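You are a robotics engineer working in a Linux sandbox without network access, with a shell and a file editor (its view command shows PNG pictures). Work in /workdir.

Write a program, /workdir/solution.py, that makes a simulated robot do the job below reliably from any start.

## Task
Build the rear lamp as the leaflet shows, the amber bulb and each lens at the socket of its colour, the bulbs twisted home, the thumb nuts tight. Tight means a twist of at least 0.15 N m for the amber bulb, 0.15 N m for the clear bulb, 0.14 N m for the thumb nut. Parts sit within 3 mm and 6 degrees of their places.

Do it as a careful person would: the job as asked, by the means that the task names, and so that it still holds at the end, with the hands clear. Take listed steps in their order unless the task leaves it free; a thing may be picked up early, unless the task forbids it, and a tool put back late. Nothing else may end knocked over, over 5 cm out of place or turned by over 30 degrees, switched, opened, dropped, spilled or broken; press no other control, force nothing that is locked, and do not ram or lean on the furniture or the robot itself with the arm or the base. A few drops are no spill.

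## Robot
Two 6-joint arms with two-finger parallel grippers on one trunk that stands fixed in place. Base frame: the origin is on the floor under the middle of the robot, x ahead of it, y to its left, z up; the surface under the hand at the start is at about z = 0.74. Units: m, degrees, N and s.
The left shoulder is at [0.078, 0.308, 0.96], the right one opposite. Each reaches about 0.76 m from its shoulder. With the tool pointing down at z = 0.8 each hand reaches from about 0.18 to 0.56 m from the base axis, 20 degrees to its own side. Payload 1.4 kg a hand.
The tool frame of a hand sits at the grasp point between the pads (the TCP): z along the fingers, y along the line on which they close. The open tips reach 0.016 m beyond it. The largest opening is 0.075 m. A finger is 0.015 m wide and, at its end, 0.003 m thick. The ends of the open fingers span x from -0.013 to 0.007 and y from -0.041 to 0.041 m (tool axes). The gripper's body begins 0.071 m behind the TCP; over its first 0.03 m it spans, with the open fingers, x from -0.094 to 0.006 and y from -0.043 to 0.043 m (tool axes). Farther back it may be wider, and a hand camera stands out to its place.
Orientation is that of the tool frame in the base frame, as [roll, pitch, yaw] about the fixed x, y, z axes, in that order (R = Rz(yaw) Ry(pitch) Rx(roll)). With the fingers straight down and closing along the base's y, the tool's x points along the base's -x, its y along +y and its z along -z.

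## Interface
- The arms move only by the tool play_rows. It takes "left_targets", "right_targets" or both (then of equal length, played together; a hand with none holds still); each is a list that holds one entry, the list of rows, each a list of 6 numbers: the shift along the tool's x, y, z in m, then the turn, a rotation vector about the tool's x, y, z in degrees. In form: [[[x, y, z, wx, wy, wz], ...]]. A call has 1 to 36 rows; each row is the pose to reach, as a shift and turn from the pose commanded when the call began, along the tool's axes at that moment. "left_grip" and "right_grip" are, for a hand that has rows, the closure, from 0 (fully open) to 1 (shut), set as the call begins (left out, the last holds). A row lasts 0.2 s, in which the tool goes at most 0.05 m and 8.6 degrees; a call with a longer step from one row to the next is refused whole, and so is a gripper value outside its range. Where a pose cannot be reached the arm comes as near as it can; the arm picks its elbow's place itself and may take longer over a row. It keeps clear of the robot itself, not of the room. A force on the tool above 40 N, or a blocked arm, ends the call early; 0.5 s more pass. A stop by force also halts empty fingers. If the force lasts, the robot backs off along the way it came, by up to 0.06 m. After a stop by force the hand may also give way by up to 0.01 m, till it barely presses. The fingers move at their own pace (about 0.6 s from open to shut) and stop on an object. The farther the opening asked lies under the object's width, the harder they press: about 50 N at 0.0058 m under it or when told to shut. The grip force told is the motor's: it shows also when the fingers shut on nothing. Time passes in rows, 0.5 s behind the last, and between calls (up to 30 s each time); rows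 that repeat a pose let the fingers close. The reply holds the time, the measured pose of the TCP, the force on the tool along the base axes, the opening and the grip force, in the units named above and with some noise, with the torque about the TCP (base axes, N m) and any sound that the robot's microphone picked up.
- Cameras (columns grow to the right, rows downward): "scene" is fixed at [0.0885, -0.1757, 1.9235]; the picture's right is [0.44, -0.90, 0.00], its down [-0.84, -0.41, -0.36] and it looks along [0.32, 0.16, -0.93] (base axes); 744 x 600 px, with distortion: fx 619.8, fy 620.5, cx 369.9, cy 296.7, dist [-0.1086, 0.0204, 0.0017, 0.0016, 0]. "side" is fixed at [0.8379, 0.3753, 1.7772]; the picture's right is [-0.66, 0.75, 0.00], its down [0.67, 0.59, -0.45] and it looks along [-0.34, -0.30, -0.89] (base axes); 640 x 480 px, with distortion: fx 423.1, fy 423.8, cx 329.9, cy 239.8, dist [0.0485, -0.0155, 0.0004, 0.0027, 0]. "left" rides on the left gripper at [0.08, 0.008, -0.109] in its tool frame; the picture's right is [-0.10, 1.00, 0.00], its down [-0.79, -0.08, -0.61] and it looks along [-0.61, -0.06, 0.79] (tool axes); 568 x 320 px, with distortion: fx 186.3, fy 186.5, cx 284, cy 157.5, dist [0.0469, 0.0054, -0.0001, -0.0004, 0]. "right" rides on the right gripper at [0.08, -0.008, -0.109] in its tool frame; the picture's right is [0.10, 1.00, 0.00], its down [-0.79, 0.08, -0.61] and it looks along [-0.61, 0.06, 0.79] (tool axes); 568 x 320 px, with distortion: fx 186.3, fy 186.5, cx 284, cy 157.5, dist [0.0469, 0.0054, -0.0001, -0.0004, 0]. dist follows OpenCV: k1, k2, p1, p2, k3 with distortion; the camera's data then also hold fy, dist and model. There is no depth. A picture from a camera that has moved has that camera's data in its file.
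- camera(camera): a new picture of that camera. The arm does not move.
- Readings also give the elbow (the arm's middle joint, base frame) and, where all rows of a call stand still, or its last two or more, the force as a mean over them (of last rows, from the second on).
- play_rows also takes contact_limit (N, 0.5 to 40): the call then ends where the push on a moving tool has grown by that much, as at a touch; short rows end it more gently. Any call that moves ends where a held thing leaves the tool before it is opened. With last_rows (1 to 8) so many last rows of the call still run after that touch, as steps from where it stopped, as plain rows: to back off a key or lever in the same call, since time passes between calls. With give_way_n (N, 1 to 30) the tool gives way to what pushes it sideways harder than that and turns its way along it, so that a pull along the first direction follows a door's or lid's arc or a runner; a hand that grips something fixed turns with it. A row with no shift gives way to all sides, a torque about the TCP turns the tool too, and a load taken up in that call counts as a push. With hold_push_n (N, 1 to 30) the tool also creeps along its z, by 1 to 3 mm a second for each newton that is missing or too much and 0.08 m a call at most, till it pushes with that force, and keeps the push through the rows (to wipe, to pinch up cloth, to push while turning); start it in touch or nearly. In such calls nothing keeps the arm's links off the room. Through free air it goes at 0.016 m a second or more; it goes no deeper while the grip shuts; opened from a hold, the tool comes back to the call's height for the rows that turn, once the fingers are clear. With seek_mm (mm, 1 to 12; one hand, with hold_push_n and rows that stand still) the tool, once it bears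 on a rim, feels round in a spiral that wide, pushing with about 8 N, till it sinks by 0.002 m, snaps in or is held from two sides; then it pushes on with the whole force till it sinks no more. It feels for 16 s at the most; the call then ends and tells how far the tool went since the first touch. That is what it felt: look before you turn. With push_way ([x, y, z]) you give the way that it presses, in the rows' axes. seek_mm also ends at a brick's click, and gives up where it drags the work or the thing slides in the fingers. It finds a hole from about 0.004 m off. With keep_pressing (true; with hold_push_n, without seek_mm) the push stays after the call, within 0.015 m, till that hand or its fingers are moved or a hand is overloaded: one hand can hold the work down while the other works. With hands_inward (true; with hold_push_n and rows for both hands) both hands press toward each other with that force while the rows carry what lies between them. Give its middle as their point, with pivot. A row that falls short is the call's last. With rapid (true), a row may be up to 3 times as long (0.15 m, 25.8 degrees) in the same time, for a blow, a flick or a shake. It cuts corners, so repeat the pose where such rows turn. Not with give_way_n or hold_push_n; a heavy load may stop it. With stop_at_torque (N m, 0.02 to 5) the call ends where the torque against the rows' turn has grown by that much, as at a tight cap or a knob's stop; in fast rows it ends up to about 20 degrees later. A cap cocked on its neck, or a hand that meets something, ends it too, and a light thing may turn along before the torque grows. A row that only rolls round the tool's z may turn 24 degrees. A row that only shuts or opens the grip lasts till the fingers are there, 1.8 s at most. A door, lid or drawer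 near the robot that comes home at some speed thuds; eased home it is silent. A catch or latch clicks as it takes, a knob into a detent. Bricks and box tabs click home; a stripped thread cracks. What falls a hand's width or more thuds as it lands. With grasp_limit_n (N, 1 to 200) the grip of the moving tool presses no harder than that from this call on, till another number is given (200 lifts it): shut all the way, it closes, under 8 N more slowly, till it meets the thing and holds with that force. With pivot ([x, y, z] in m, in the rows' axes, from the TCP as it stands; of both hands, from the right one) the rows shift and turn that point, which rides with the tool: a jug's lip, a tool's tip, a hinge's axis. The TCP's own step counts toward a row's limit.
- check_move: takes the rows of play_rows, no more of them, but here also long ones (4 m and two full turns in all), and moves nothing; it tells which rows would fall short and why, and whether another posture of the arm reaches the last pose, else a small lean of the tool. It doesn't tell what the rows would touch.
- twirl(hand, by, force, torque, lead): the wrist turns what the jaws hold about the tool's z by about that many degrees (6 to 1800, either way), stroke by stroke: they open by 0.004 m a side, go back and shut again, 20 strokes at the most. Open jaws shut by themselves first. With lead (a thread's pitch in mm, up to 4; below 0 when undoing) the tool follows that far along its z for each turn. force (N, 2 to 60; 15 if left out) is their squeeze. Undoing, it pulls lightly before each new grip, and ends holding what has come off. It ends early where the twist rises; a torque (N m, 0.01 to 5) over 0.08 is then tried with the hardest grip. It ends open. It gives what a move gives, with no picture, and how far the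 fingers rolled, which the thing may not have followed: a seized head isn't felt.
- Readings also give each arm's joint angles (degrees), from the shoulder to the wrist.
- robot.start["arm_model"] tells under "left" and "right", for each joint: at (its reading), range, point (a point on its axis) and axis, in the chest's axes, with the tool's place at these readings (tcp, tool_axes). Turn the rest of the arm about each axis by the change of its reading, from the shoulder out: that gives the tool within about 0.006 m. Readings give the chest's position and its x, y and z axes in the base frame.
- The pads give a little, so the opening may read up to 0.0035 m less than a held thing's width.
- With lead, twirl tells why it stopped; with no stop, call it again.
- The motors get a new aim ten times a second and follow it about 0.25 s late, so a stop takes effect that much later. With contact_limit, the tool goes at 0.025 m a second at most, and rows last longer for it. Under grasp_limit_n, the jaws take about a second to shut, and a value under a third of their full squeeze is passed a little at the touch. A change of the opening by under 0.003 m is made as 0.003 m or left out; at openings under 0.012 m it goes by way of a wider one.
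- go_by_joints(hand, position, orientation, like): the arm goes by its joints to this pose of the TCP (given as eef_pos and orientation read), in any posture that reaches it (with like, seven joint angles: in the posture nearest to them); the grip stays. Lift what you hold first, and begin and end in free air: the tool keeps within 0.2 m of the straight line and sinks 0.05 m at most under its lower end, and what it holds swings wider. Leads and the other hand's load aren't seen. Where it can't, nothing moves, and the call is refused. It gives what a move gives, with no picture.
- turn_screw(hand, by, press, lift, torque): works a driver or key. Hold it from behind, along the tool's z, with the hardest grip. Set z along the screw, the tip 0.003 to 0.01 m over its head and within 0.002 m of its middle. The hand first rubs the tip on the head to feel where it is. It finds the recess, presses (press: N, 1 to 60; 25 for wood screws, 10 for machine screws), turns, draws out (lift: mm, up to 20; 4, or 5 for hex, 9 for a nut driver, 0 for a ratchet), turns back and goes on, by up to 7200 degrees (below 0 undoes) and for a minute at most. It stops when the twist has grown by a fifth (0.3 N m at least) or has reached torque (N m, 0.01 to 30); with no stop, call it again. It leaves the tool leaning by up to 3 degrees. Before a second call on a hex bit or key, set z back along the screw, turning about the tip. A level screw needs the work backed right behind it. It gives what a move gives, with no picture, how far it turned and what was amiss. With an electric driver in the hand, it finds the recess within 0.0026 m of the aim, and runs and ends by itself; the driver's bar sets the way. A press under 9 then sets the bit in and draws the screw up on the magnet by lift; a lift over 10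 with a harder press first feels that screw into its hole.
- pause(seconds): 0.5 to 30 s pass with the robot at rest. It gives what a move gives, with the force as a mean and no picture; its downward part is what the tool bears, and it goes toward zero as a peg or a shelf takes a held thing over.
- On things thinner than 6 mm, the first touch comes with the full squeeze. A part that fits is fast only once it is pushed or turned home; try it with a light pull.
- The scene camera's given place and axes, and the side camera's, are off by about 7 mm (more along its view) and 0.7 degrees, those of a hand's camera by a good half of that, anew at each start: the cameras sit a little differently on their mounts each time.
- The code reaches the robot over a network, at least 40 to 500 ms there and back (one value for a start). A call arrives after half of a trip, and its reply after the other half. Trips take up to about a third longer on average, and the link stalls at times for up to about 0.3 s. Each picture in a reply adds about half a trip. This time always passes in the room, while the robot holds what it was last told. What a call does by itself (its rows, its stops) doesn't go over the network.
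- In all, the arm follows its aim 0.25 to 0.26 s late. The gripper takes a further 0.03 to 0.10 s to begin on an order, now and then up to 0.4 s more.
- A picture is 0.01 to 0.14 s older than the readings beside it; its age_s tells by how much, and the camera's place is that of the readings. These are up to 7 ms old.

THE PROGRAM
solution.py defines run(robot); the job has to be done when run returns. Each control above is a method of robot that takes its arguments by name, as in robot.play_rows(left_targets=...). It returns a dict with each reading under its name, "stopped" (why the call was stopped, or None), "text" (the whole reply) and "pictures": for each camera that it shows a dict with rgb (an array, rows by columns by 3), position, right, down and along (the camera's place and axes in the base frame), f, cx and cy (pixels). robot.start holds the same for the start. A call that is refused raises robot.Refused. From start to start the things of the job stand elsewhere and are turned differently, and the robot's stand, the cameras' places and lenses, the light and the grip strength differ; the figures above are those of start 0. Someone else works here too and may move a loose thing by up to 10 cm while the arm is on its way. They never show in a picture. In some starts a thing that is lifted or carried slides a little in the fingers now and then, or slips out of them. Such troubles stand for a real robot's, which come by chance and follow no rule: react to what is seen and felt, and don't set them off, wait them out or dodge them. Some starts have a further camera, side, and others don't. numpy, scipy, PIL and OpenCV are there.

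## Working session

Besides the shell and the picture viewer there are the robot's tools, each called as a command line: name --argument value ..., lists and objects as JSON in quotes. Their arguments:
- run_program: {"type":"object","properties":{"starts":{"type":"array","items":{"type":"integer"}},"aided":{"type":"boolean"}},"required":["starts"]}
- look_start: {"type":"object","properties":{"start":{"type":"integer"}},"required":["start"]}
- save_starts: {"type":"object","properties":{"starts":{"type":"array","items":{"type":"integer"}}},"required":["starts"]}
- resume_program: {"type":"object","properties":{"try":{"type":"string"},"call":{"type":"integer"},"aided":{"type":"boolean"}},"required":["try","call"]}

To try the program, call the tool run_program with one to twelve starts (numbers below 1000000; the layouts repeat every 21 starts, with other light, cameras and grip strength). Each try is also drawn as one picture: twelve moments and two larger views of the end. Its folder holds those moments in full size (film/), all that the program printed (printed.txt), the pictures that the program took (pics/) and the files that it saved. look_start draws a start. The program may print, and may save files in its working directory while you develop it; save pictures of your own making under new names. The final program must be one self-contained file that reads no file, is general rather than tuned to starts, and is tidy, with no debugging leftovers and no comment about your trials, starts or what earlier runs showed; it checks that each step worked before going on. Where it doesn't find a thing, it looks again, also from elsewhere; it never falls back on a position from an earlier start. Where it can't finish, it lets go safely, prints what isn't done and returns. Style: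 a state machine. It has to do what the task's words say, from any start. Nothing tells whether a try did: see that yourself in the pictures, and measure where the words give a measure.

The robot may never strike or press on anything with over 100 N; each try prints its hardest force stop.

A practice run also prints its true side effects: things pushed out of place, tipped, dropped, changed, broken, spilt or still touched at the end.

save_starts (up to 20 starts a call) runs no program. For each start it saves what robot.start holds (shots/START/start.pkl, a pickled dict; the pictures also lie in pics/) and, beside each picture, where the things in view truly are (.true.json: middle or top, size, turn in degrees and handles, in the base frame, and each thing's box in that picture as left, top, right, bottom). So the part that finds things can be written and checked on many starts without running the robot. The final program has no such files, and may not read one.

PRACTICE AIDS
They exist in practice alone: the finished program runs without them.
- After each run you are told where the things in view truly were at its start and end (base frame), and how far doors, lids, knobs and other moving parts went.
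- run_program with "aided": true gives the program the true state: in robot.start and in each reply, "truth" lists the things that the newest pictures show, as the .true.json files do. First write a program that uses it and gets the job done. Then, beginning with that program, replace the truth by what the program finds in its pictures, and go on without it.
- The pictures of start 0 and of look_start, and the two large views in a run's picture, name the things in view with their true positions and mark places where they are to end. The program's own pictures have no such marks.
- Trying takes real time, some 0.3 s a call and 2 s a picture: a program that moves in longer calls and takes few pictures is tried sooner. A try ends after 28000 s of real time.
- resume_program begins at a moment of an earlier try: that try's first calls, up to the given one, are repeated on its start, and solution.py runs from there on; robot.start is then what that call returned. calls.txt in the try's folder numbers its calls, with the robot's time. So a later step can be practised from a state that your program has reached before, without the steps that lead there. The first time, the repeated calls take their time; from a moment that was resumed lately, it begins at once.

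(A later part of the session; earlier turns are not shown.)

```bash
cd /workdir; cat src/p8_job.py src/p5b_world.py
```

```text
# ---------------------------------------------------------------- the job as a state machine

State = enum.Enum("State", "START CALIBRATE SURVEY INSPECT CHOOSE HAUL FETCH FIT CHECK TURN RECOVER FINISH GIVE_UP END")


class Job:
    """Each state is the method of its name, and returns the next state."""
    MOST_SETBACKS, MOST_PULLS = 24, 9

    def __init__(self, robot):
        self.world = w = World(robot)
        self.hands = Hands(w)
        self.steps = [w.reflectors, w.bulbs, [w.seal], w.lenses, [w.bezel], w.nuts]
        self.parts = [part for step in self.steps for part in step]
        self.item, self.calibrated, self.housing_placed = None, False, False
        self.setbacks, self.pulls, self.fits_left = 0, 0, 0

    def run(self):
        state = State.START
        while state is not State.END:
            state = self.step(state)

    def step(self, state):
        try:
            return getattr(self, state.name.lower())()
        except (Trouble, self.world.arms[0].robot.Refused) as trouble:
            print(f"{state.name.lower()}: {trouble}")
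            self.setbacks += 1
            return State.RECOVER if self.setbacks <= self.MOST_SETBACKS else State.GIVE_UP

    def start(self):
        for arm in self.world.arms:
            self.hands.park(arm)
            if not any(self.world.learn_mount(arm) for _ in range(2)):
                print(f"the {arm.hand} camera's mount is taken as given")
        return State.CALIBRATE

    def calibrate(self):
        """Both hands look at the long parts from several sides, which tells how their joints are off."""
        w, hands = self.world, self.hands
        hands.park()
        long = [w.housing, w.seal, w.bezel]
        for camera in w.cameras:
            if any(item.status == Status.LOST for item in long):
                w.survey(camera)
        for arm in w.arms:
            seen = sorted((t for t in long if t.status > Status.LOST), key=lambda t: norm(t.middle() - ARM_BASE[arm.hand]))
            hits = 0
            for item in sorted(seen[:2], key=lambda t: t is w.bezel):
                for distance, turn in ((0.16, 0), (0.12, rad(40) * SIDE[arm.hand] * (-1) ** hits)):
                    hands.view(item.middle(), distance, turn, [arm])
                    hits += w.observe(arm, w.picture(arm), item)
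            if hits < 2:
                for item in long:
                    item.status = Status.LOST
                raise Trouble(f"the {arm.hand} camera did not find the long parts")
        w.rests = {plate: Rest(w.belief, plate) for plate in (w.seal, w.bezel) if plate.status > Status.LOST}
        self.calibrated = True
        hands.park()
        w.survey(w.cameras[0])
        return State.SURVEY

    def survey(self):
        """Looks for what is lost: with the fixed cameras, then with the hands from all over the bench."""
        w, hands = self.world, self.hands

        def missing():
            return any(item.status == Status.LOST for item in [w.housing] + self.parts)

        for camera in w.cameras:
            if missing():
                hands.park()
                w.survey(camera)
        front, right, left = w.edges
        for y, x in itertools.product(np.linspace(left - 0.15, right + 0.15, 4), (front + 0.1, front + 0.3)):
            if missing():
                hands.view(np.array([x, y, BENCH]), 0.2)
                w.look(hands.arm)
                w.survey(hands.arm)
        if missing():
            w.false_hits.clear()
        return State.CHOOSE

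    def inspect(self):
        """Takes a close look at a thing whose place is known only roughly, and at others like it nearby."""
        w, hands, item = self.world, self.hands, self.item
        for turn in np.roll(rad([0, 50, -50]), self.setbacks):
            hands.view(item.middle(), 0.06 + item.shape.radius / 2, turn)
            view = w.look(hands.arm)
            for other in [item] + [t for t in w.small_parts if t is not item]:
                if other is item or (other.status == Status.SPOTTED and view.shows(other.cloud()).all()
                                     and norm(other.middle() - view.T[:3, 3]) < 0.24):
                    w.identify(hands.arm, view, other)
            if item.status >= Status.KNOWN and (item is not w.housing or item.sockets):
                return State.CHOOSE
        if item in w.small_parts:
            w.false_hits.append((item.name, item.cloud()))
        item.status = Status.LOST
        return State.SURVEY

    def choose(self):
        """Picks the first thing that is still to do, in the leaflet's order."""
        w = self.world
        if not self.calibrated:
            return State.CALIBRATE
        unsure = [item for item in [w.housing] + self.parts if item.status == Status.SPOTTED]
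        if unsure:
            hand = (self.hands.arm or w.arms[0]).T[:3, 3]
            self.item = min(unsure, key=lambda item: (item is not w.housing, norm(item.middle() - hand)))
            return State.INSPECT
        step = next((step for step in self.steps if any(part.status < Status.DONE for part in step)), None)
        if step is None:
            return State.FINISH
        self.item = max((part for part in step if part.status < Status.DONE), key=lambda part: part.status)
        if Status.LOST in (w.housing.status, self.item.status):
            self.setbacks += 3
            return State.SURVEY if self.setbacks <= self.MOST_SETBACKS else State.GIVE_UP
        if self.item.status == Status.SEATED and not self.item.most_turn:
            return State.CHECK
        if not self.housing_placed:
            return State.HAUL
        return State.TURN if self.item.status == Status.SEATED else State.FETCH

    def haul(self):
        """Makes one step of bringing the housing within easy reach: clears a part away, or pulls at a stud."""
        way, blockers = Haul(self.world).plan()
        if not way or self.pulls >= self.MOST_PULLS:
            self.housing_placed = True
            return State.CHOOSE
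        swept = [at_places(HOUSING.cloud * 1.15, passed).reshape(-1, 3) for _, _, passed in way]
        if not blockers:
            self.pulls += 1
            self.hands.pull(*way[0][:2])
        elif not any(self.move_away(part, swept) for part in blockers):
            raise Trouble("the way of the housing cannot be cleared")
        return State.CHOOSE

    def move_away(self, part, keep_out, goal=None):
        way = Planner(self.world, part).relay(part, goal, keep_out)
        if way and self.hands.pick_up(part, way):
            self.hands.set_down(way.goal)
        return way is not None

    def fetch(self):
        """Picks up the handiest part of this step; if none can go straight to its seat, first puts one elsewhere."""
        w = self.world
        step = next(step for step in self.steps if self.item in step)
        tasks = [(part, x, part.at_release(w.housing, x))
                 for part in step if part.status == Status.KNOWN for x in w.seats(part)]
        best, limit = None, HOPELESS
        for part, x, goal in tasks:
            way = Planner(w, part).transfer(part, goal, limit)
            if way:
                best, limit = (part, x, way), way.cost
        if best:
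            self.item, self.item.seat_x, way = best
            self.fits_left = 2 * self.hands.pick_up(self.item, way)
            return State.FIT if self.fits_left else State.CHOOSE
        if any(self.move_away(part, [], goal) for part, _, goal in tasks) or any(self.clear_for(*task) for task in tasks):
            return State.CHOOSE
        self.housing_placed, self.item.status, self.setbacks = False, Status.SPOTTED, self.setbacks + 3
        raise Trouble(f"there is no way to bring the {self.item.name} to its seat")

    def clear_for(self, part, _, goal):
        """Moves a small part away that keeps the hand from this one, or from its seat."""
        w = self.world
        others = [t for t in w.small_parts if t is not part and t.status == Status.KNOWN]
        planner = Planner(w, part, *others)
        way = planner.transfer(part, goal) or planner.relay(part, goal)
        if way is None:
            return False
        hand = apply(part.T @ way.spin @ way.grip.tool, gripper_cloud(round(part.opening / MM)))
        keep_out = [hand[hand[:, 2] < BENCH + 0.07], part.cloud(), apply(way.goal, part.shape.cloud * 2)]
        floor = Floor(keep_out)
        near = sorted(others, key=lambda t: floor.room(t.cloud()).min())
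        return any(self.move_away(t, keep_out) for t in near if floor.room(t.cloud()).min() < 0.02)

    def fit(self):
        self.fits_left -= 1
        self.hands.fit()
        self.fits_left = 0
        return State.CHOOSE

    def check(self):
        """Looks whether a part that was let go sits in its seat; a plate, or a part that hangs, is rubbed in."""
        w, hands, part = self.world, self.hands, self.item
        for turn in rad([0, 40, -40]):
            hands.view(part.middle(), 0.06 + part.shape.radius / 3, turn, hands.arm and [hands.arm])
            w.housing.loosen(spread(0.5, 0.02, 0.02, 0.2))
            view = w.look(hands.arm, w.housing)
            w.identify(hands.arm, view, w.housing)
            seated = w.sight(hands.arm, view, part)
            astray = w.sight(hands.arm, view, part, Stance(part.T, spread(3, 8, 6, 2), 0))
            sits = seated.good(max(0.55, astray.fit - 0.2 if part.pressed else astray.fit - 0.15))
            sits = sits and part.distance_to(seated.T) < SEAT_TOLERANCE
            hangs = astray.good(max(0.65, seated.fit)) and SEAT_TOLERANCE < part.distance_to(astray.T) < 0.035
            if sits and (part.pressed or not isinstance(part, Plate)):
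                w.take_in(hands.arm, view, part, seated)
                w.tick_off(part)
                return State.CHOOSE
            if part.may_be_rubbed() and (sits or hangs):
                part.nudges += 1
                part.pressed = hands.rub_in(part, astray.T if hangs else part.T)
                w.housing.loosen(spread(2, 0.02, 0.02, 1))
                return State.CHECK
        w.doubt(part)
        raise Trouble(f"the {part.name} is not seated")

    def turn(self):
        w, part = self.world, self.item
        stroke = Planner(w, part).stroke(part, pose(p=part.over_seat(w.housing, 0)[:3, 3]))
        if stroke is None:
            self.housing_placed = False
            raise Trouble(f"no hand can turn the {part.name}")
        self.hands.turn_home(part, *stroke)
        return State.CHOOSE

    def recover(self):
        """Frees the hand and lifts it. What it held is put down, or is looked for where it fell."""
        w, hands, arm = self.world, self.hands, self.hands.arm
        if arm:
            part = arm.held
            w.mishaps.append((arm, arm.T))
            if w.housing.status == Status.KNOWN and norm(arm.T[:3, 3] - w.housing.middle()) < 0.18:
                w.housing.status = Status.SPOTTED
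            if part and arm.width < arm.held_width / 2:
                part.put(part.resting(part.T[:3, :3], *part.middle()[:2]), spread(8, 1, 1, 3))
                part.status, arm.held, self.fits_left = Status.SPOTTED, None, 0
            if not arm.held:
                arm.open(min(arm.width + 14 * MM, OPENING))
            if arm.T[2, 3] < BENCH + 0.13:
                hands.rise()
            if arm.held:
                hands.see_held(w.look(arm))
                if self.fits_left > 0:
                    return State.FIT
                hands.put_aside()
        w.housing.loosen(spread(2, 0.02, 0.02, 1))
        return State.CHOOSE

    def finish(self):
        self.hands.park()
        print("The lamp is built.")
        return State.END

    def give_up(self):
        arm = self.hands.arm
        for action in (self.recover, lambda: arm and arm.open(OPENING), self.hands.park):
            try:
                action()
            except (Trouble, self.world.arms[0].robot.Refused) as trouble:
                print(f"give up: {trouble}")
        print("Not done:", ", ".join(part.name for part in self.parts if part.status < Status.DONE))
        return State.END


def run(robot):
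    Job(robot).run()
# ---------------------------------------------------------------- the world as known

class World:
    """Both arms, the cameras and all things, kept up to date by pictures."""

    def __init__(self, robot):
        self.belief = belief = Belief()
        self.arms = [Arm(robot, hand, belief) for hand in HANDS]
        self.cameras = [FixedCamera(robot, name, belief) for name in ("scene", "side") if name in robot.start["pictures"]]
        self.housing, self.seal, self.bezel = Housing(belief), Seal(belief), Bezel(belief)
        self.leaflet = Leaflet(belief)
        self.blocks = [Block(belief, "reflector block", REFLECTOR_BLOCK, [(PEG, shift(x)) for x in (-0.08, 0, 0.08)]),
                       Block(belief, "bulb block", BULB_BLOCK)]
        self.lenses = [Lens(belief, colour) for colour in ("red", "amber", "clear")]
        self.reflectors = [Reflector(belief) for _ in SOCKETS]
        self.nuts = [Nut(belief) for _ in STUDS]
        self.bulbs = [Bulb(belief, colour) for colour in ("amber", "clear", "clear")]
        self.small_parts = self.lenses + self.reflectors + self.nuts + self.bulbs
        self.items = [self.leaflet, self.housing, self.seal, self.bezel] + self.blocks + self.small_parts
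        self.rests, self.false_hits, self.mishaps, self.edges = {}, [], [], None

    def things(self, *ignore):
        """All things whose place is known, at least roughly."""
        return [t for t in self.items + list(self.rests.values()) if t.status > Status.LOST and t not in ignore]

    def seats(self, part):
        """The free places along the housing that a part may go to."""
        sockets = self.housing.sockets
        if not sockets:
            return []
        if isinstance(part, Plate):
            return [0.0]
        if isinstance(part, Lens) or isinstance(part, Bulb) and part.colour == "amber":
            return [sockets[part.colour]]
        places = STUDS if isinstance(part, Nut) else [sockets["red"], sockets["clear"]] if isinstance(part, Bulb) else SOCKETS
        taken = [t.seat_x for t in self.small_parts if type(t) is type(part) and t.status >= Status.SEATED]
        return [x for x in places if x not in taken]

    def tick_off(self, part):
        part.status = Status.DONE
        if not part.most_turn:
            self.housing.fitted.append(part)

    @staticmethod
    def doubt(part, for_good=False):
        """A part may not be in its seat after all, and has to be looked for."""
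        part.put(part.T, spread(5, 3, 3, 3))
        part.status, part.nudges = Status.SPOTTED, 4 if for_good else part.nudges + 1

    def notice_seated(self, part):
        """Takes a part that is found in a free seat, or near enough to be rubbed in, as seated, unless that was in vain."""
        near = 0.025 if part.may_be_rubbed() else SEAT_TOLERANCE
        for x in self.seats(part) if part.nudges < 4 else ():
            seat = part.over_seat(self.housing, part.seat, x)
            d = gap(seat, part.T)
            if max(norm(d[:2]), d[2], -d[2] - 7 * MM, tilt_of(part.T) * part.shape.radius) < near:
                part.put(seat, part.in_seat, self.housing)
                part.seat_x, part.status = x, Status.SEATED

    def bulb_holes(self):
        block = self.blocks[1]
        holes = apply(block.T, [(x, 0, 0) for x, _ in block.shape.holes])[:, :2]
        return holes if block.status > Status.LOST else holes[:0]

    def floors(self, part):
        """The heights of the bench and of the broad things that a part may be lying on."""
        below = [t for t in self.things(part, self.leaflet) if isinstance(t.shape, Slab)
                 and (np.abs(apply(inv(t.T), part.middle())[:2]) < t.shape.half + 0.015).all()]
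        return [0.0] + sorted(t.T[2, 3] + t.shape.height - BENCH for t in below)[-1:]

    # Finding things in the whole picture

    def survey(self, eye):
        """Looks for all lost things in one picture of a fixed camera or a hand."""
        view = self.picture(eye)
        overview = Overview(view)
        if eye is self.cameras[0]:
            self.edges = overview.bench_edges()
        front, right, left = self.edges
        overview.cover([(x, y, BENCH) for x in (front + 3 * MM, Overview.FAR) for y in (right + 6 * MM, left - 6 * MM)],
                       0, inside=False)
        for P in [P for arm in self.arms if eye in self.cameras for P in arm.bulk()]:
            overview.cover(P)
        for thing in self.things():
            self.rule_out(overview, thing)
        for least, item in itertools.product((0.48, 0.28), self.items):
            if item.status == Status.LOST:
                self.spot(eye, overview, item, least if item in self.small_parts else 0.3)

    def spot(self, eye, overview, item, least):
        free = overview.free
        for name, P in self.false_hits:
            if name == item.name:
                overview.cover(P)
        if item is self.blocks[1] and self.blocks[0].status > Status.LOST:
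            overview.cover(self.blocks[0].cloud())
        score, T = item.spot(overview, self)
        overview.free = free
        if score < least:
            return
        item.put(T, item.doubt + spread(60, 0, 0, 0))
        sight = unit(T[:3, 3] - overview.view.T[:3, 3])
        information = np.zeros((6, 6))
        information[:3, :3] = (np.eye(3) - np.outer(sight, sight)) / (3 * MM) ** 2
        self.take_in(eye, overview.view, item, Sighting(T, information))
        item.status = Status.SPOTTED
        self.rule_out(overview, item)

    def rule_out(self, overview, thing):
        """Keeps the search for other things off this one. Parts may stand on the blocks, so these stay open."""
        if not isinstance(thing, Block):
            P = thing.cloud()
            P = np.vstack([P, P * (1, 1, 0) + UP * BENCH]) if isinstance(thing.shape, Slab) else P
            overview.cover(P, 4 if isinstance(thing.shape, Slab) else 2)

    # Fitting outlines

    def picture(self, eye):
        """A picture in which the camera's own gripper is marked as blind."""
        view = eye.picture()
        if eye in self.arms:
            for sign in (1, -1):
                for near, far in itertools.pairwise(apply(eye.T, finger_corners(eye.width, sign))):
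                    view.blank(np.vstack([near, far]), 3)
            view.blank(apply(eye.T, box((-94, 7), (-50, 50), (-100, -70))), 5)
        return view

    def apparent(self, eye, thing):
        carry = lever(thing.T[:3, 3] - eye.camera(eye.errors)[:3, 3])
        return thing.blocks() + [(eye, -carry @ eye.jacobian(eye.camera))]

    def sight(self, arm, view, thing, stance=None):
        """Fits a thing to the picture, where it is expected or in the given stance."""
        view.T = arm.camera(arm.errors)
        cov = self.belief.expected(self.apparent(arm, thing))
        own = self.housing.fitted if thing is self.housing else []
        others = [piece for t in self.things(thing, *own) for piece in t.placed()]
        if stance is None:
            return locate(view, thing.features(), thing.T, cov, others)
        return locate(view, thing.features(), stance.T, cov + stance.cov, others)

    def take_in(self, eye, view, thing, sighting):
        seen = inv(view.T) @ sighting.T
        self.belief.learn(self.apparent(eye, thing), lambda: gap(thing.T, eye.camera(eye.errors) @ seen),
                          sighting.information)

    def observe(self, arm, view, thing, stances=(), sure=0.8):
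        """Takes in the stance that fits best, the expected one first. Tells whether any fitted."""
        best, chosen = self.sight(arm, view, thing), None
        merit = best.evidence(thing.least_fit)
        for stance in () if best.good(sure) else stances:
            sighting = self.sight(arm, view, thing, stance)
            evidence = sighting.evidence(thing.least_fit, stance.handicap)
            if evidence > max(merit, LEAST_EVIDENCE) and self.has_room(thing, sighting.T):
                best, chosen, merit = sighting, stance, evidence
        if merit <= 0:
            return False
        if chosen is not None:
            thing.put(chosen.T, chosen.cov + spread(3, 0, 0, 0), thing.parent)
        self.take_in(arm, view, thing, best)
        return True

    def has_room(self, thing, T):
        """Whether a small part could be at T without sticking in a thing whose place is well known."""
        P = apply(T, thing.shape.cloud)
        solids = [piece for t in self.things(thing) if t.status >= Status.KNOWN for piece in t.placed()]
        return thing not in self.small_parts or all(shape.distance(apply(inv(A), P)).min() > -4 * MM for shape, A in solids)

    def landmarks(self, view):
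        """The things that help to tell where the hand is, broad ones first."""
        return [t for t in [self.housing, self.bezel, self.seal] + self.lenses + self.reflectors + self.nuts
                if t.status == Status.KNOWN and t.parent is None
                and norm(t.middle() - view.T[:3, 3]) < 0.28 + t.shape.radius and view.shows(t.cloud()).mean() > 0.35]

    def look(self, arm, *leave):
        """Takes a hand picture and learns from the landmarks in it, but for the given things."""
        view = self.picture(arm)
        for thing in self.landmarks(view):
            if thing not in leave:
                sighting = self.sight(arm, view, thing)
                if sighting.good(thing.least_fit + 0.15, 20):
                    self.take_in(arm, view, thing, sighting)
        return view

    def identify(self, arm, view, item):
        """Finds out how a thing lies that is about where it is believed to be."""
        sure = 0.8 if item.status >= Status.KNOWN else 0.9
        stances = item.stances(self) + (item.stances_at_seats(self) if isinstance(item, Part) else [])
        if not self.observe(arm, view, item, stances, sure):
            return False
        item.status = Status.KNOWN
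        if isinstance(item, Part):
            self.notice_seated(item)
        if item is self.housing and not item.sockets:
            view.T = arm.camera(arm.errors)
            item.read_sockets(view)
        return True

    def learn_mount(self, arm):
        """Tells from the outline of the open fingers how the camera sits on the hand."""
        view = arm.picture()
        fingers = Thing(self.belief, "fingers", Fingers())
        fingers.put(arm.T, spread(0.2, 0.4, 0.1, 0.1), arm)
        sighting = locate(view, fingers.pieces(), fingers.T, self.belief.expected(self.apparent(arm, fingers)))
        if sighting.good(0.6, 60):
            self.take_in(arm, view, fingers, sighting)
        return sighting.good(0.6, 60)
```

```bash
cd /workdir; cat src/p4_arm.py; cat exp/dev.py; cat tr.sh last.sh ckl.py
```

```text
# ---------------------------------------------------------------- an arm

# The errors of an arm: zeros and gains of its joints, their sag, its foot, its camera's mount, and a rest that drifts.
ZERO, GAIN, SAG, FOOT, MOUNT, DRIFT = (slice(*ends) for ends in itertools.pairwise((0, 6, 12, 15, 21, 27, 33)))
DRIFT_VARIANCE = np.diag(spread(0.6, 0.6, 0.1, 0.1))
MID_POSTURE = rad([0, 35, 95, 50, 0, 0])
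BACKLASH = rad([0.12, 0.08, 0.04, 0.03, 0.06, 0.08])
PARTING_SPEED = rad(6)
ROWS, ROW_TIME = 36, 0.2


class Trouble(Exception):
    """Something is not as expected; the robot has to step back and look again."""


def overhang(q):
    """How far the hand stands out from the shoulder, the elbow and the wrist."""
    links = np.sin(np.cumsum(q[..., 1:4], -1) - (0, ELBOW_BEND, 0)) * (UPPER_ARM, FOREARM, 0.2)
    return np.cumsum(links[..., ::-1], -1)[..., ::-1]


def eased(length, step):
    """Fractions of a way that start and end gently and advance by step at most."""
    n = 1
    while True:
        pace = np.minimum(np.minimum(np.arange(1, n + 1), np.arange(n, 0, -1)) / 3, 1)
        if pace.sum() * step >= length:
            return np.cumsum(pace) / pace.sum()
        n += 1


class Arm:
    """Joint readings q, the true tool pose T that they stand for, and moves that allow for the joints' friction."""

    def __init__(self, robot, hand, belief):
        self.robot, self.hand, self.belief = robot, hand, belief
        self.errors, self.play_taken = np.zeros(DRIFT.stop), np.zeros(6)
        self.q, self.held, self.held_width = None, None, 0.0
        self.read(robot.start)
        self.aim, self.aim_known = self.q.copy(), False
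        self.mount = inv(forward(hand, self.q)[0]) @ View(robot.start["pictures"][hand]).told
        self.drag_scale = np.ones((2, 6))
        self.seen_at = self.q.copy()
        belief.reset(self, self.prior())

    def prior(self):
        sigma = np.r_[rad([1, 1, 1, 4, 4, 4]), [0.006] * 6, rad([0.8] * 3), [7 * MM] * 3, rad([0.3, 0.3, 0.01]),
                      [3 * MM] * 3, rad([0.4] * 3), np.sqrt(DRIFT_VARIANCE)]
        # The wrong zeros turn the hand, but leave its tip near its place.
        mix, T = np.eye(len(sigma)), forward(self.hand, MID_POSTURE)[0]
        for j, dq in enumerate(np.eye(6) * 1e-5):
            mix[FOOT, j][:3] = -gap(T, forward(self.hand, MID_POSTURE + dq)[0])[:3] / 1e-5
        return mix @ np.diag(sigma ** 2) @ mix.T

    # The model of the arm

    def slip(self, q, errors):
        """True joint angles less their readings."""
        d = errors[ZERO] + errors[GAIN] * (q - MID_POSTURE)
        d[..., 1:4] += errors[SAG] * (overhang(q) - overhang(MID_POSTURE))
        return d

    def foot(self, errors):
        home = pose(p=ARM_BASE[self.hand])
        return moved(home, errors[FOOT]) @ inv(home)

    def tool(self, errors):
        q = self.q - self.play_taken + self.slip(self.q, errors)
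        return moved(self.foot(errors) @ forward(self.hand, q)[0], errors[DRIFT])

    def tool_at(self, q):
        true = forward(self.hand, q + self.slip(q, self.errors))[0]
        return moved(self.foot(self.errors) @ true, self.errors[DRIFT])

    def camera(self, errors):
        return self.tool(errors) @ moved(self.mount, errors[MOUNT])

    def reading_for(self, T):
        q = inverse(self.hand, inv(self.foot(self.errors)) @ moved(T, -self.errors[DRIFT]))
        return q - self.slip(q - self.slip(q, self.errors), self.errors)

    def jacobian(self, model):
        T = model(self.errors)
        return np.array([gap(T, model(self.errors + d)) for d in np.eye(len(self.errors)) * 1e-6]).T / 1e-6

    def blocks(self):
        return [(self, self.jacobian(self.tool))]

    def nudge(self, d):
        self.errors = self.errors + d
        self.T = self.tool(self.errors)

    # Readings

    def read(self, reply):
        hand = self.hand
        turn = Rotation.from_euler("xyz", reply[f"{hand}_orientation"], degrees=True).as_matrix()
        j, flip = reply[f"{hand}_joint angles"], -SIDE[hand]
        told = rad([flip * j[0], j[1], j[3], j[4], flip * (j[5] - 90), flip * j[6]])
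        self.set_joints(self.refined(told, pose(turn, reply[f"{hand}_eef_pos"]), rad(0.4)))
        self.width, self.squeeze = reply[f"{hand}_grip_width"], reply[f"{hand}_gripper_force"]
        self.force, self.moment = np.array(reply[f"{hand}_contact_force"]), np.array(reply[f"{hand}_moment"])

    def refined(self, q, T, most):
        """The joint angles for a pose as read, unless they are far from the rougher angles q."""
        fine = inverse(self.hand, T)
        return fine if np.abs(fine - q).max() < most else q

    def set_joints(self, q):
        if self.q is not None:
            self.play_taken = np.clip(self.play_taken + q - self.q, -BACKLASH, BACKLASH)
        self.q = q
        self.T = self.tool(self.errors)

    def picture(self):
        for _ in range(3):
            view = View(self.robot.camera(camera=self.hand)["pictures"][self.hand])
            told = view.told @ inv(self.mount)
            if norm(gap(forward(self.hand, self.q)[0], told)[:3]) < 2.5 * MM:
                self.set_joints(self.refined(self.q, told, rad(1)))
                break
            self.read(self.robot.pause(seconds=1))
        keep = np.ones(len(self.errors))
        keep[DRIFT] = np.exp(-norm((self.q - self.seen_at) * (1, 1, 1, 0.5, 0.5, 0.3)) / rad(40))
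        self.belief.fade(self, keep, np.r_[np.zeros(DRIFT.start), DRIFT_VARIANCE])
        self.nudge(self.errors * (keep - 1))
        self.seen_at = self.q.copy()
        view.T = self.camera(self.errors)
        return view

    def bulk(self):
        """Sets of points that each span one piece of the arm."""
        joints, around = forward(self.hand, self.q)[1], box((-55, 55), (-55, 55), (-55, 55))
        return ([np.vstack([a + around, b + around]) for a, b in itertools.pairwise(joints)]
                + [apply(self.T, box((-125, 15), (-85, 85), (-190, 40))),
                   apply(self.T, box((0, 110), (-30, 30), (-140, -90)))])

    # Moves

    def drag(self, q, way):
        """How far the aim must lead joints that turn the given way."""
        load = np.abs(overhang(q))
        size = rad([0.3, 0.3 + 2.6 * load[0], 0.4 + 1.3 * load[1], 0.7, 0.65, 0.6])
        return way * size * np.where(way > 0, *self.drag_scale)

    def play(self, aims, grip=None, **options):
        """Plays rows of joint aims."""
        self.resync()
        aims = np.clip(aims, JOINT_LOW - rad(2), JOINT_HIGH + rad(2))
        poses = [forward(self.hand, self.aim)[0]]
        for q in aims:
            d = gap(poses[-1], forward(self.hand, q)[0])
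            n = int(max(norm(d[:3]) / 0.048, norm(d[3:]) / rad(8.3))) + 1
            poses += [moved(poses[-1], d * k / n) for k in range(1, n + 1)]
        if grip is not None:
            options[f"{self.hand}_grip"] = float(np.clip(1 - grip / OPENING, 0, 1))
        for first in range(0, len(poses) - 1, ROWS):
            steps = [inv(poses[first]) @ T for T in poses[first + 1:first + 1 + ROWS]]
            rows = [[*map(float, D[:3, 3]), *map(float, deg(rotvec(D[:3, :3])))] for D in steps]
            reply = self.robot.play_rows(**{f"{self.hand}_targets": [rows]}, **options)
            self.read(reply)
            if reply["stopped"] or "out of reach" in reply["text"]:
                self.aim_known = False
            if reply["stopped"]:
                raise Trouble(f"the {self.hand} arm stopped: {reply['stopped']}")
            if self.held and self.width < self.held_width / 2:
                raise Trouble(f"the {self.held.name} slipped out")
        self.aim = aims[-1]

    def resync(self):
        """Makes the aim known again, after a call that changed it by itself."""
        if not self.aim_known:
            T = forward(self.hand, self.q)[0]
            angles = Rotation.from_matrix(T[:3, :3]).as_euler("xyz", degrees=True)
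            self.aim, self.aim_known = self.q.copy(), True
            self.read(self.robot.go_by_joints(hand=self.hand, position=T[:3, 3].tolist(), orientation=angles.tolist()))

    def paced(self, path):
        """Adds rows where the true joints part quickly from their readings, which they do only at a slow pace."""
        if np.isnan(path).any():
            raise Trouble(f"the {self.hand} arm cannot reach that far")
        path = np.vstack([self.q, path])
        apart = np.nan_to_num(inverse(self.hand, np.array([self.tool_at(q) for q in path])) - path)
        counts = np.abs(np.diff(apart, axis=0)).max(1) // (PARTING_SPEED * ROW_TIME) + 1
        return [a + (b - a) * (k + 1) / n for a, b, n in zip(path, path[1:], counts) for k in range(int(n))]

    def follow(self, path, free=True):
        """Takes the joints through the given readings, leading each by its friction, which free moves measure."""
        self.resync()
        aims, at, way = [], self.q.copy(), np.zeros(6)
        for q in self.paced(path):
            turning = np.abs(q - at) > rad(0.08) + BACKLASH
            way = np.where(turning, np.sign(q - at), way)
            at = np.where(turning, q, at)
            aims.append(np.where(way == 0, self.aim, q + self.drag(q, way)))
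        self.play(aims)
        if free and self.aim_known:
            size = (self.aim - self.q) / self.drag(self.q, np.where(way == 0, 1, way))
            for j in np.nonzero(way)[0]:
                self.drag_scale[int(way[j] < 0), j] *= 1 + 0.3 * np.clip(size[j] - 1, -0.5, 0.5)

    def travel(self, stops, speed):
        """Goes through joint space by way of the readings stops."""
        path = []
        for start, goal in itertools.pairwise([self.q, *stops]):
            samples = [forward(self.hand, start + t * (goal - start))[0] for t in np.linspace(0, 1, 13)]
            steps = np.array([gap(A, B) for A, B in itertools.pairwise(samples)])
            length = 12 * np.maximum(norm(steps[:, :3], axis=1), 0.3 * norm(steps[:, 3:], axis=1)).max()
            path += [start + t * (goal - start) for t in eased(length, speed * ROW_TIME)]
        self.follow(path)

    def glide(self, T, speed=0.06, free=True):
        """Takes the tool along a straight line to the true pose T."""
        d = gap(self.T, T)
        length = max(norm(d[:3]), 0.2 * norm(d[3:]))
        self.follow([self.reading_for(moved(self.T, t * d)) for t in eased(length, speed * ROW_TIME)], free)

    def settle(self, T, across, up=np.inf):
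        """Comes down to T again and again in the same way, each time allowing for what it missed by before."""
        allowance = np.zeros(3)
        for gain in (0, 0.5, 0.4, 0.3, 0.3):
            miss = gap(T, self.T)[:3]
            if norm(miss[:2]) < across and abs(miss[2]) < up:
                break
            allowance -= gain * np.clip(miss, -5 * MM, 5 * MM)
            goal, above = (self.reading_for(shift(*allowance + UP * z) @ T) for z in (0, 8 * MM))
            if np.isnan([goal, above]).any():
                break
            way = np.where(goal > above, 1, -1)
            run_up = np.maximum(np.abs(goal - above), rad([0.5, 0, 0.5, 0.8, 0.8, 0.8])) * way
            lead = self.drag(goal, way)
            self.play([goal - run_up - lead] * 3 + [goal + lead - t * run_up for t in (1, 0.7, 0.4, 0.15, 0)])

    def sink(self, height):
        """Goes on straight down to a height, with the leads that the joints have."""
        way = [shift(z=t * (height - self.T[2, 3])) @ self.T for t in eased(abs(height - self.T[2, 3]), 5 * MM)]
        path = self.reading_for(np.array(way)) - self.reading_for(self.T) + self.q
        self.play(np.array(self.paced(path)) + self.aim - self.q)

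    def open(self, width):
        self.held = None
        for _ in range(3):
            self.play([self.q], grip=width)
            if abs(self.width - width) < 4 * MM:
                break

    def shut(self, force):
        for _ in range(4):
            before = self.width
            self.play([self.q], grip=0, grasp_limit_n=force)
            if self.squeeze > 0.3 * force and abs(self.width - before) < 0.7 * MM:
                break


class FixedCamera:
    """A camera in the room, whose true place is a little off its given one."""

    def __init__(self, robot, name, belief):
        self.robot, self.name, self.errors = robot, name, np.zeros(6)
        self.told = View(robot.start["pictures"][name]).told
        belief.reset(self, spread(7, 10, 0.7, 0.7))

    def camera(self, errors):
        return moved(self.told, errors)

    def jacobian(self, model):
        return np.eye(6)

    def nudge(self, d):
        self.errors = self.errors + d

    def picture(self):
        view = View(self.robot.camera(camera=self.name)["pictures"][self.name])
        view.T = self.camera(self.errors)
        return view


import pickle,sys,types,time,os,traceback
np.set_printoptions(precision=1,suppress=True,linewidth=250)
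LOG=open('log.txt','w')
def say(*a): print(*a,file=LOG,flush=True)
sys.modules['sol']=types.ModuleType('sol')
for _k,_v in list(globals().items()):
    if isinstance(_v,type) and _v.__module__ in(__name__,'builtins','__main__') and _k[0]!='_':
        try: _v.__module__='sol'; setattr(sys.modules['sol'],_k,_v)
        except TypeError: pass
class Counting:
    def __init__(s,robot,n=0): s.r,s.n,s.start,s.Refused,s.truth,s.t,s.last=robot,n,robot.start,robot.Refused,[],0,None
    def __getattr__(s,k):
        if k.startswith('_'): raise AttributeError(k)
        f=getattr(s.r,k)
        def g(**kw):
            s.n+=1; r=f(**kw); s.t=r.get('time_s',s.t); s.last=r
            if k=='camera': s.truth=r.get('truth') or []
            elif JOB[0] and JOB[0].hands.arm:
                h=JOB[0].hands.arm.hand; fr=sys._getframe(1); names=[]
                while fr and len(names)<9: names.append(fr.f_code.co_name); fr=fr.f_back
                PEND.append((s.n,h,[x for x in names if x not in('g','play','follow')][:2]))
            for l in r['text'].split('\n'):
                if 'sound' in l or 'heard' in l or 'out of reach' in l: say('  !!',s.n,l[:160])
            return r
        return g
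RB=[None]; JOB=[None]; PEND=[]; TR=open('trace.txt','w')
TN={'housing':'lamp housing','seal':'blue seal','bezel':'chrome bezel','reflector':'reflector bowl'}
def true_of(t):
    c=[u for u in RB[0].truth if u['name']==TN.get(t.name,t.name)]
    return min(c,key=lambda u:norm(u['centre']-t.middle())) if c else None
def terr(t):
    u=true_of(t)
    if not u: return ''
    c=np.array(u['centre'])
    if t.name=='housing': y=rad(u['yaw']); c=c+.007*np.array([np.sin(y),-np.cos(y),0]); c[2]=t.middle()[2]
    return f"e{np.round((t.middle()-c)*1e3).astype(int).tolist()}".replace(' ','')+(f"t{u['tilt']:.0f}/{deg(tilt_of(t.T)):.0f}" if u['tilt'] or tilt_of(t.T)>.03 else '')
def overlay(view,sets,k=2):
    im=cv2.resize((255*(view.rgb[...,::-1]/255.)**0.75).astype(np.uint8),None,fx=k,fy=k,interpolation=cv2.INTER_CUBIC)
    for pts,col in sets:
        for u in pts: cv2.circle(im,tuple(np.round((u+0.5)*k-0.5).astype(int)),0,col,-1)
    return im
SEEN=[]
def flush():
    if not SEEN: return
    view=SEEN[0][0]; best={}
    for v,t,s,st,at,took in SEEN: best.setdefault(t,[]).append((s,st,at,took))
    o=[]; marks=[]
    for t,l in best.items():
        k=next((e for e in l if e[3]),None); e=k or max(l,key=lambda e:e[0].fit)
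        o.append(f"{t.name.replace('reflector','refl').replace('thumb ','')}{'' if k else '?'} {l[0][0].fit:.2f}"+(f">{e[0].fit:.2f}" if e is not l[0] else f"~{max(x[0].fit for x in l[1:]):.2f}" if len(l)>1 else '')+f"/{e[0].length:.0f}{terr(t)}"); marks.append((e[2],(0,255,0) if k else (0,0,255)))
    say(f'  L{view.n}',' | '.join(o)); cv2.imwrite(f'L_{view.n}.jpg',overlay(view,marks),[1,92]); SEEN.clear()
def wrap_(cls,name,after=None,before=None):
    f=getattr(cls,name)
    def g(self,*a,**k):
        if before: before(self,*a,**k)
        r=f(self,*a,**k)
        if after: after(r,self,*a,**k)
        return r
    setattr(cls,name,g)
def _pic(v,W,eye):
    v.n=RB[0].n
wrap_(World,'picture',_pic,lambda *a:flush())
wrap_(World,'sight',lambda s,W,a,v,t,st=None:SEEN.append([v,t,s,st,Contour(v,t.features(),s.T,[p for u in W.things(t) for p in u.placed()]).at,False]))
def _took(r,W,eye,v,t,s):
    for e in SEEN:
        if e[2] is s: e[5]=True
wrap_(World,'take_in',_took)
wrap_(Arm,'play',None,lambda *a,**k:flush())
def _rd(r,a,reply):
    if PEND and JOB[0]:
        n,h,names=PEND.pop(); PEND.clear(); H=JOB[0].world.housing
        print(n,h[0],*names,'tcp',(a.T[:3,3]-(0,0,BENCH))*1e3,'inH',apply(inv(H.T),(a.held.T if a.held else a.T)[:3,3])*1e3,'lag',deg(a.aim-a.q) if 0 else '','w',round(a.width*1e3,1),a.squeeze,a.force,round(a.moment[2],2),file=TR,flush=True)
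wrap_(Arm,'read',_rd)
wrap_(World,'survey',lambda r,W,eye:say('  survey',getattr(eye,'name',None) or eye.hand,np.array(W.edges)*1e3,' | '.join(f"{t.name} {'LOST' if t.status==0 else terr(t)}" for t in W.items if t.status<2)))
def _chk(s,W,a,v,t,st=None):
    if sys._getframe(2).f_code.co_name=='check': say(f"  {'astray' if st else 'seated'} {s.fit:.2f} d{t.distance_to(s.T)*1e3:.1f} {(inv(t.T)@s.T)[:3,3]*1e3} t{deg(tilt_of(inv(t.T)@s.T)):.0f}")
_s=World.sight
def _sight(W,a,v,t,st=None):
    s=_s(W,a,v,t,st)
    if sys._getframe(1).f_code.co_name=='check': say(f"  {'astray' if st else 'seated'} {s.fit:.2f} d{t.distance_to(s.T)*1e3:.1f} {(inv(t.T)@s.T)[:3,3]*1e3} t{deg(tilt_of(inv(t.T)@s.T)):.0f}")
    return s
World.sight=_sight
wrap_(Hands,'press',lambda r,H,p,pt,off:say('  pressed',off*1e3,r,'h %.1f'%((apply(H._low,TIP)[:,2].min()-apply(p.T,pt)[2])*1e3)))
wrap_(Hands,'rise',None,lambda H,*a:setattr(H,'_low',H.arm.T))
wrap_(Arm,'shut',lambda r,a,f:say(f'  shut {a.width*1e3:.1f} {a.squeeze} z{a.T[2,3]*1e3-740:.0f}'))
def _pick(H,p,w):
    T=p.T@w.spin@w.grip.tool; say(f'  pick {p.name} {p.middle()*1e3} {w.arm.hand} cost {w.cost:.1f} lean {deg(np.arccos(-T[2,2])):.0f} pitch {deg(np.arccos(-w.grip.tool[2,2])):.0f} -> {w.goal[:3,3]*1e3}')
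wrap_(Hands,'pick_up',None,_pick)
wrap_(Hands,'pull',None,lambda H,s,p:say('  pull',s,p*1e3))
wrap_(Hands,'stir',None,lambda H,T,r:say('  stir',gap(T,H.arm.T)[:3]*1e3,H.arm.force))
def _rel(H,T,cov,parent=None):
    p=H.arm.held; say('  release',p.name,'off',(inv(T)@p.T)[:3,3]*1e3,'tilt',round(deg(tilt_of(inv(T)@p.T)),1),'F',H.arm.force)
wrap_(Hands,'let_go',None,_rel)
wrap_(Arm,'settle',lambda r,a,T,*t:say('  settled',gap(T,a.T)[:3]*1e3,RB[0].n-a._n),lambda a,T,*t:setattr(a,'_n',RB[0].n))
TQ=[]
def _fol(r,a,path,free=True):
    if sys._getframe(2).f_code.co_name=='swing':
        if not free or len(path)<3: TQ.append(round(a.moment[2]*100))
def _opn(a,w):
    if TQ: say('  torque',*TQ,'w',round(a.width*1e3,1),'turned',round(JOB[0].item.turned)); TQ.clear()
wrap_(Arm,'follow',_fol); wrap_(Arm,'open',None,_opn)
wrap_(Hands,'turn_home',None,lambda H,p,a,pit,f,l:say('  turn',p.name,a.hand,pit,round(deg(f)),round(deg(l))))
_print=print
def print(*a,**k):
    if 'file' in k: return _print(*a,**k)
    flush(); say('  **',*a); a[0].startswith(('The lamp','Not done')) and _print(*a)
def save(J,state):
    r=RB[0]; eyes=J.world.arms+J.world.cameras
    for e in eyes: e.robot=None
    pickle.dump((J,state.name,r.n),open(f'ck_{r.n}.pkl','wb'))
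    for e in eyes: e.robot=r
def upgrade(J):
    w=J.world; b=Belief(); w.__dict__.setdefault('mishaps',[]); J.__dict__.setdefault('fits_left',0)
    for t in w.items:
        if not isinstance(t,Block):
            f=type(t)(b,t.colour) if hasattr(t,'colour') else type(t)(b); t.shape,t.extras=f.shape,f.extras
            if 'details' in f.__dict__: t.details=f.details
    for t in w.blocks+list(w.rests.values()):
        for sh,_ in t.pieces(): sh.clear=False; sh.seen_from=0; sh.covered=False
def load(robot,path):
    J,state,n=pickle.load(open(path,'rb')); RB[0]=Counting(robot,n)
    for e in J.world.arms+J.world.cameras: e.robot=RB[0]
    for a in J.world.arms: a.aim_known=a.aim_known
    upgrade(J); JOB[0]=J; return J,State[state]
def drive(J,state,until=lambda J,s:False):
    t0=time.time()
    try:
        while state is not State.END and not until(J,state):
            if state is not State.CHOOSE: save(J,state); say(f'{state.name} {J.item.name if J.item else ""} @{RB[0].n} t{RB[0].t:.0f}')
            state=J.step(state); flush()
    except Exception:
        say(traceback.format_exc()); _print(traceback.format_exc()[-600:])
    say('END',state.name,'calls',RB[0].n,'t',RB[0].t,'real',round(time.time()-t0),'cpu',round(time.process_time()),'setbacks',J.setbacks); _print('setbacks',J.setbacks)
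def run(robot):
    RB[0]=Counting(robot); JOB[0]=J=Job(RB[0]); drive(J,State.START,UNTIL)
UNTIL=lambda J,s:False
for d in runs/$1_*; do echo $d; grep -E "^  \*\*|^END|!!|Traceback" $d/log.txt | cut -c1-150 | awk '{k=$0; gsub(/[0-9]+/,"",k); if(k==p){n++} else {if(n)print "     x"n+1; n=0; print}; p=k} END{if(n)print "    x"n+1}'; done
d=$(ls -d runs/* | tail -1); echo $d; cat $d/log.txt | cut -c1-${1:-300}
import pickle,sys,types,glob
src=''.join(open(f).read() for f in sorted(glob.glob('/workdir/src/p*.py')))
sol=types.ModuleType('sol'); sys.modules['sol']=sol; exec(compile(src,'src','exec'),sol.__dict__); globals().update({k:v for k,v in sol.__dict__.items() if k[0]!='_'})
np.set_printoptions(precision=1,suppress=True,linewidth=200)
def ck(run,n):
    J,s,_=pickle.load(open(glob.glob(f'/workdir/runs/{run:03d}_*')[0]+f'/ck_{n}.pkl','rb')); return J,J.world

import json,re,os
def rdir(run,start): return glob.glob(f'/workdir/runs/{run:03d}_start{start}')[0]
def cks(d): return sorted(int(re.search(r'ck_(\d+)',f).group(1)) for f in glob.glob(d+'/ck_*.pkl'))
def ckd(d,n):
    J,s,_=pickle.load(open(f'{d}/ck_{n}.pkl','rb')); upgrade(J); return J,J.world
class FakeRobot:
    def __init__(s,pic,hand): s.pic,s.hand=pic,hand
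    def camera(s,camera): return {'pictures':{camera:s.pic}}
def picture(d,n):
    cams=[int(l.split()[0]) for l in open(d+'/calls.txt') if l.strip().endswith('camera')]
    fs=sorted((f for f in glob.glob(d+'/pics/*.png') if not os.path.basename(f).startswith('000')),key=lambda f:int(os.path.basename(f).split('_')[0]))
    f=fs[cams.index(n)-len(cams)]; p=json.load(open(f[:-4]+'.json')); p['rgb']=cv2.imread(f)[...,::-1]
    return p,os.path.basename(f)[:-4].split('_')[1]
def replay(d,n,k=None,width=None):
    """world at the checkpoint k (default: the last one before n), with picture n"""
    J,w=ckd(d,k if k is not None else max(c for c in cks(d) if c<n)); p,hand=picture(d,n); arm=w.arms[HANDS.index(hand)]
    arm.robot=FakeRobot(p,hand); arm.set_joints(inverse(hand,View(p).told@inv(arm.mount)))
    if width: arm.width=width
    return J,w,arm,w.picture(arm)
def draw(view,sets,k=3,crop=None):
    im=cv2.resize((255*(view.rgb[...,::-1]/255.)**0.75).astype(np.uint8),None,fx=k,fy=k,interpolation=cv2.INTER_CUBIC)
    for pts,col in sets:
        for u in pts: cv2.circle(im,tuple(np.round((u+0.5)*k-0.5).astype(int)),1,col,-1)
    return im if crop is None else im[crop[1]*k:crop[3]*k,crop[0]*k:crop[2]*k]
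def hits(w,view,thing,T):
    own=w.housing.fitted if thing is w.housing else []
    c=Contour(view,thing.features(),T,[p for t in w.things(thing,*own) for p in t.placed()]); m,f=c.match(view,2.)
    return c,m,f

_d=open('/workdir/exp/dev.py').read(); exec(_d[_d.index('def upgrade'):_d.index('def load(')])
```

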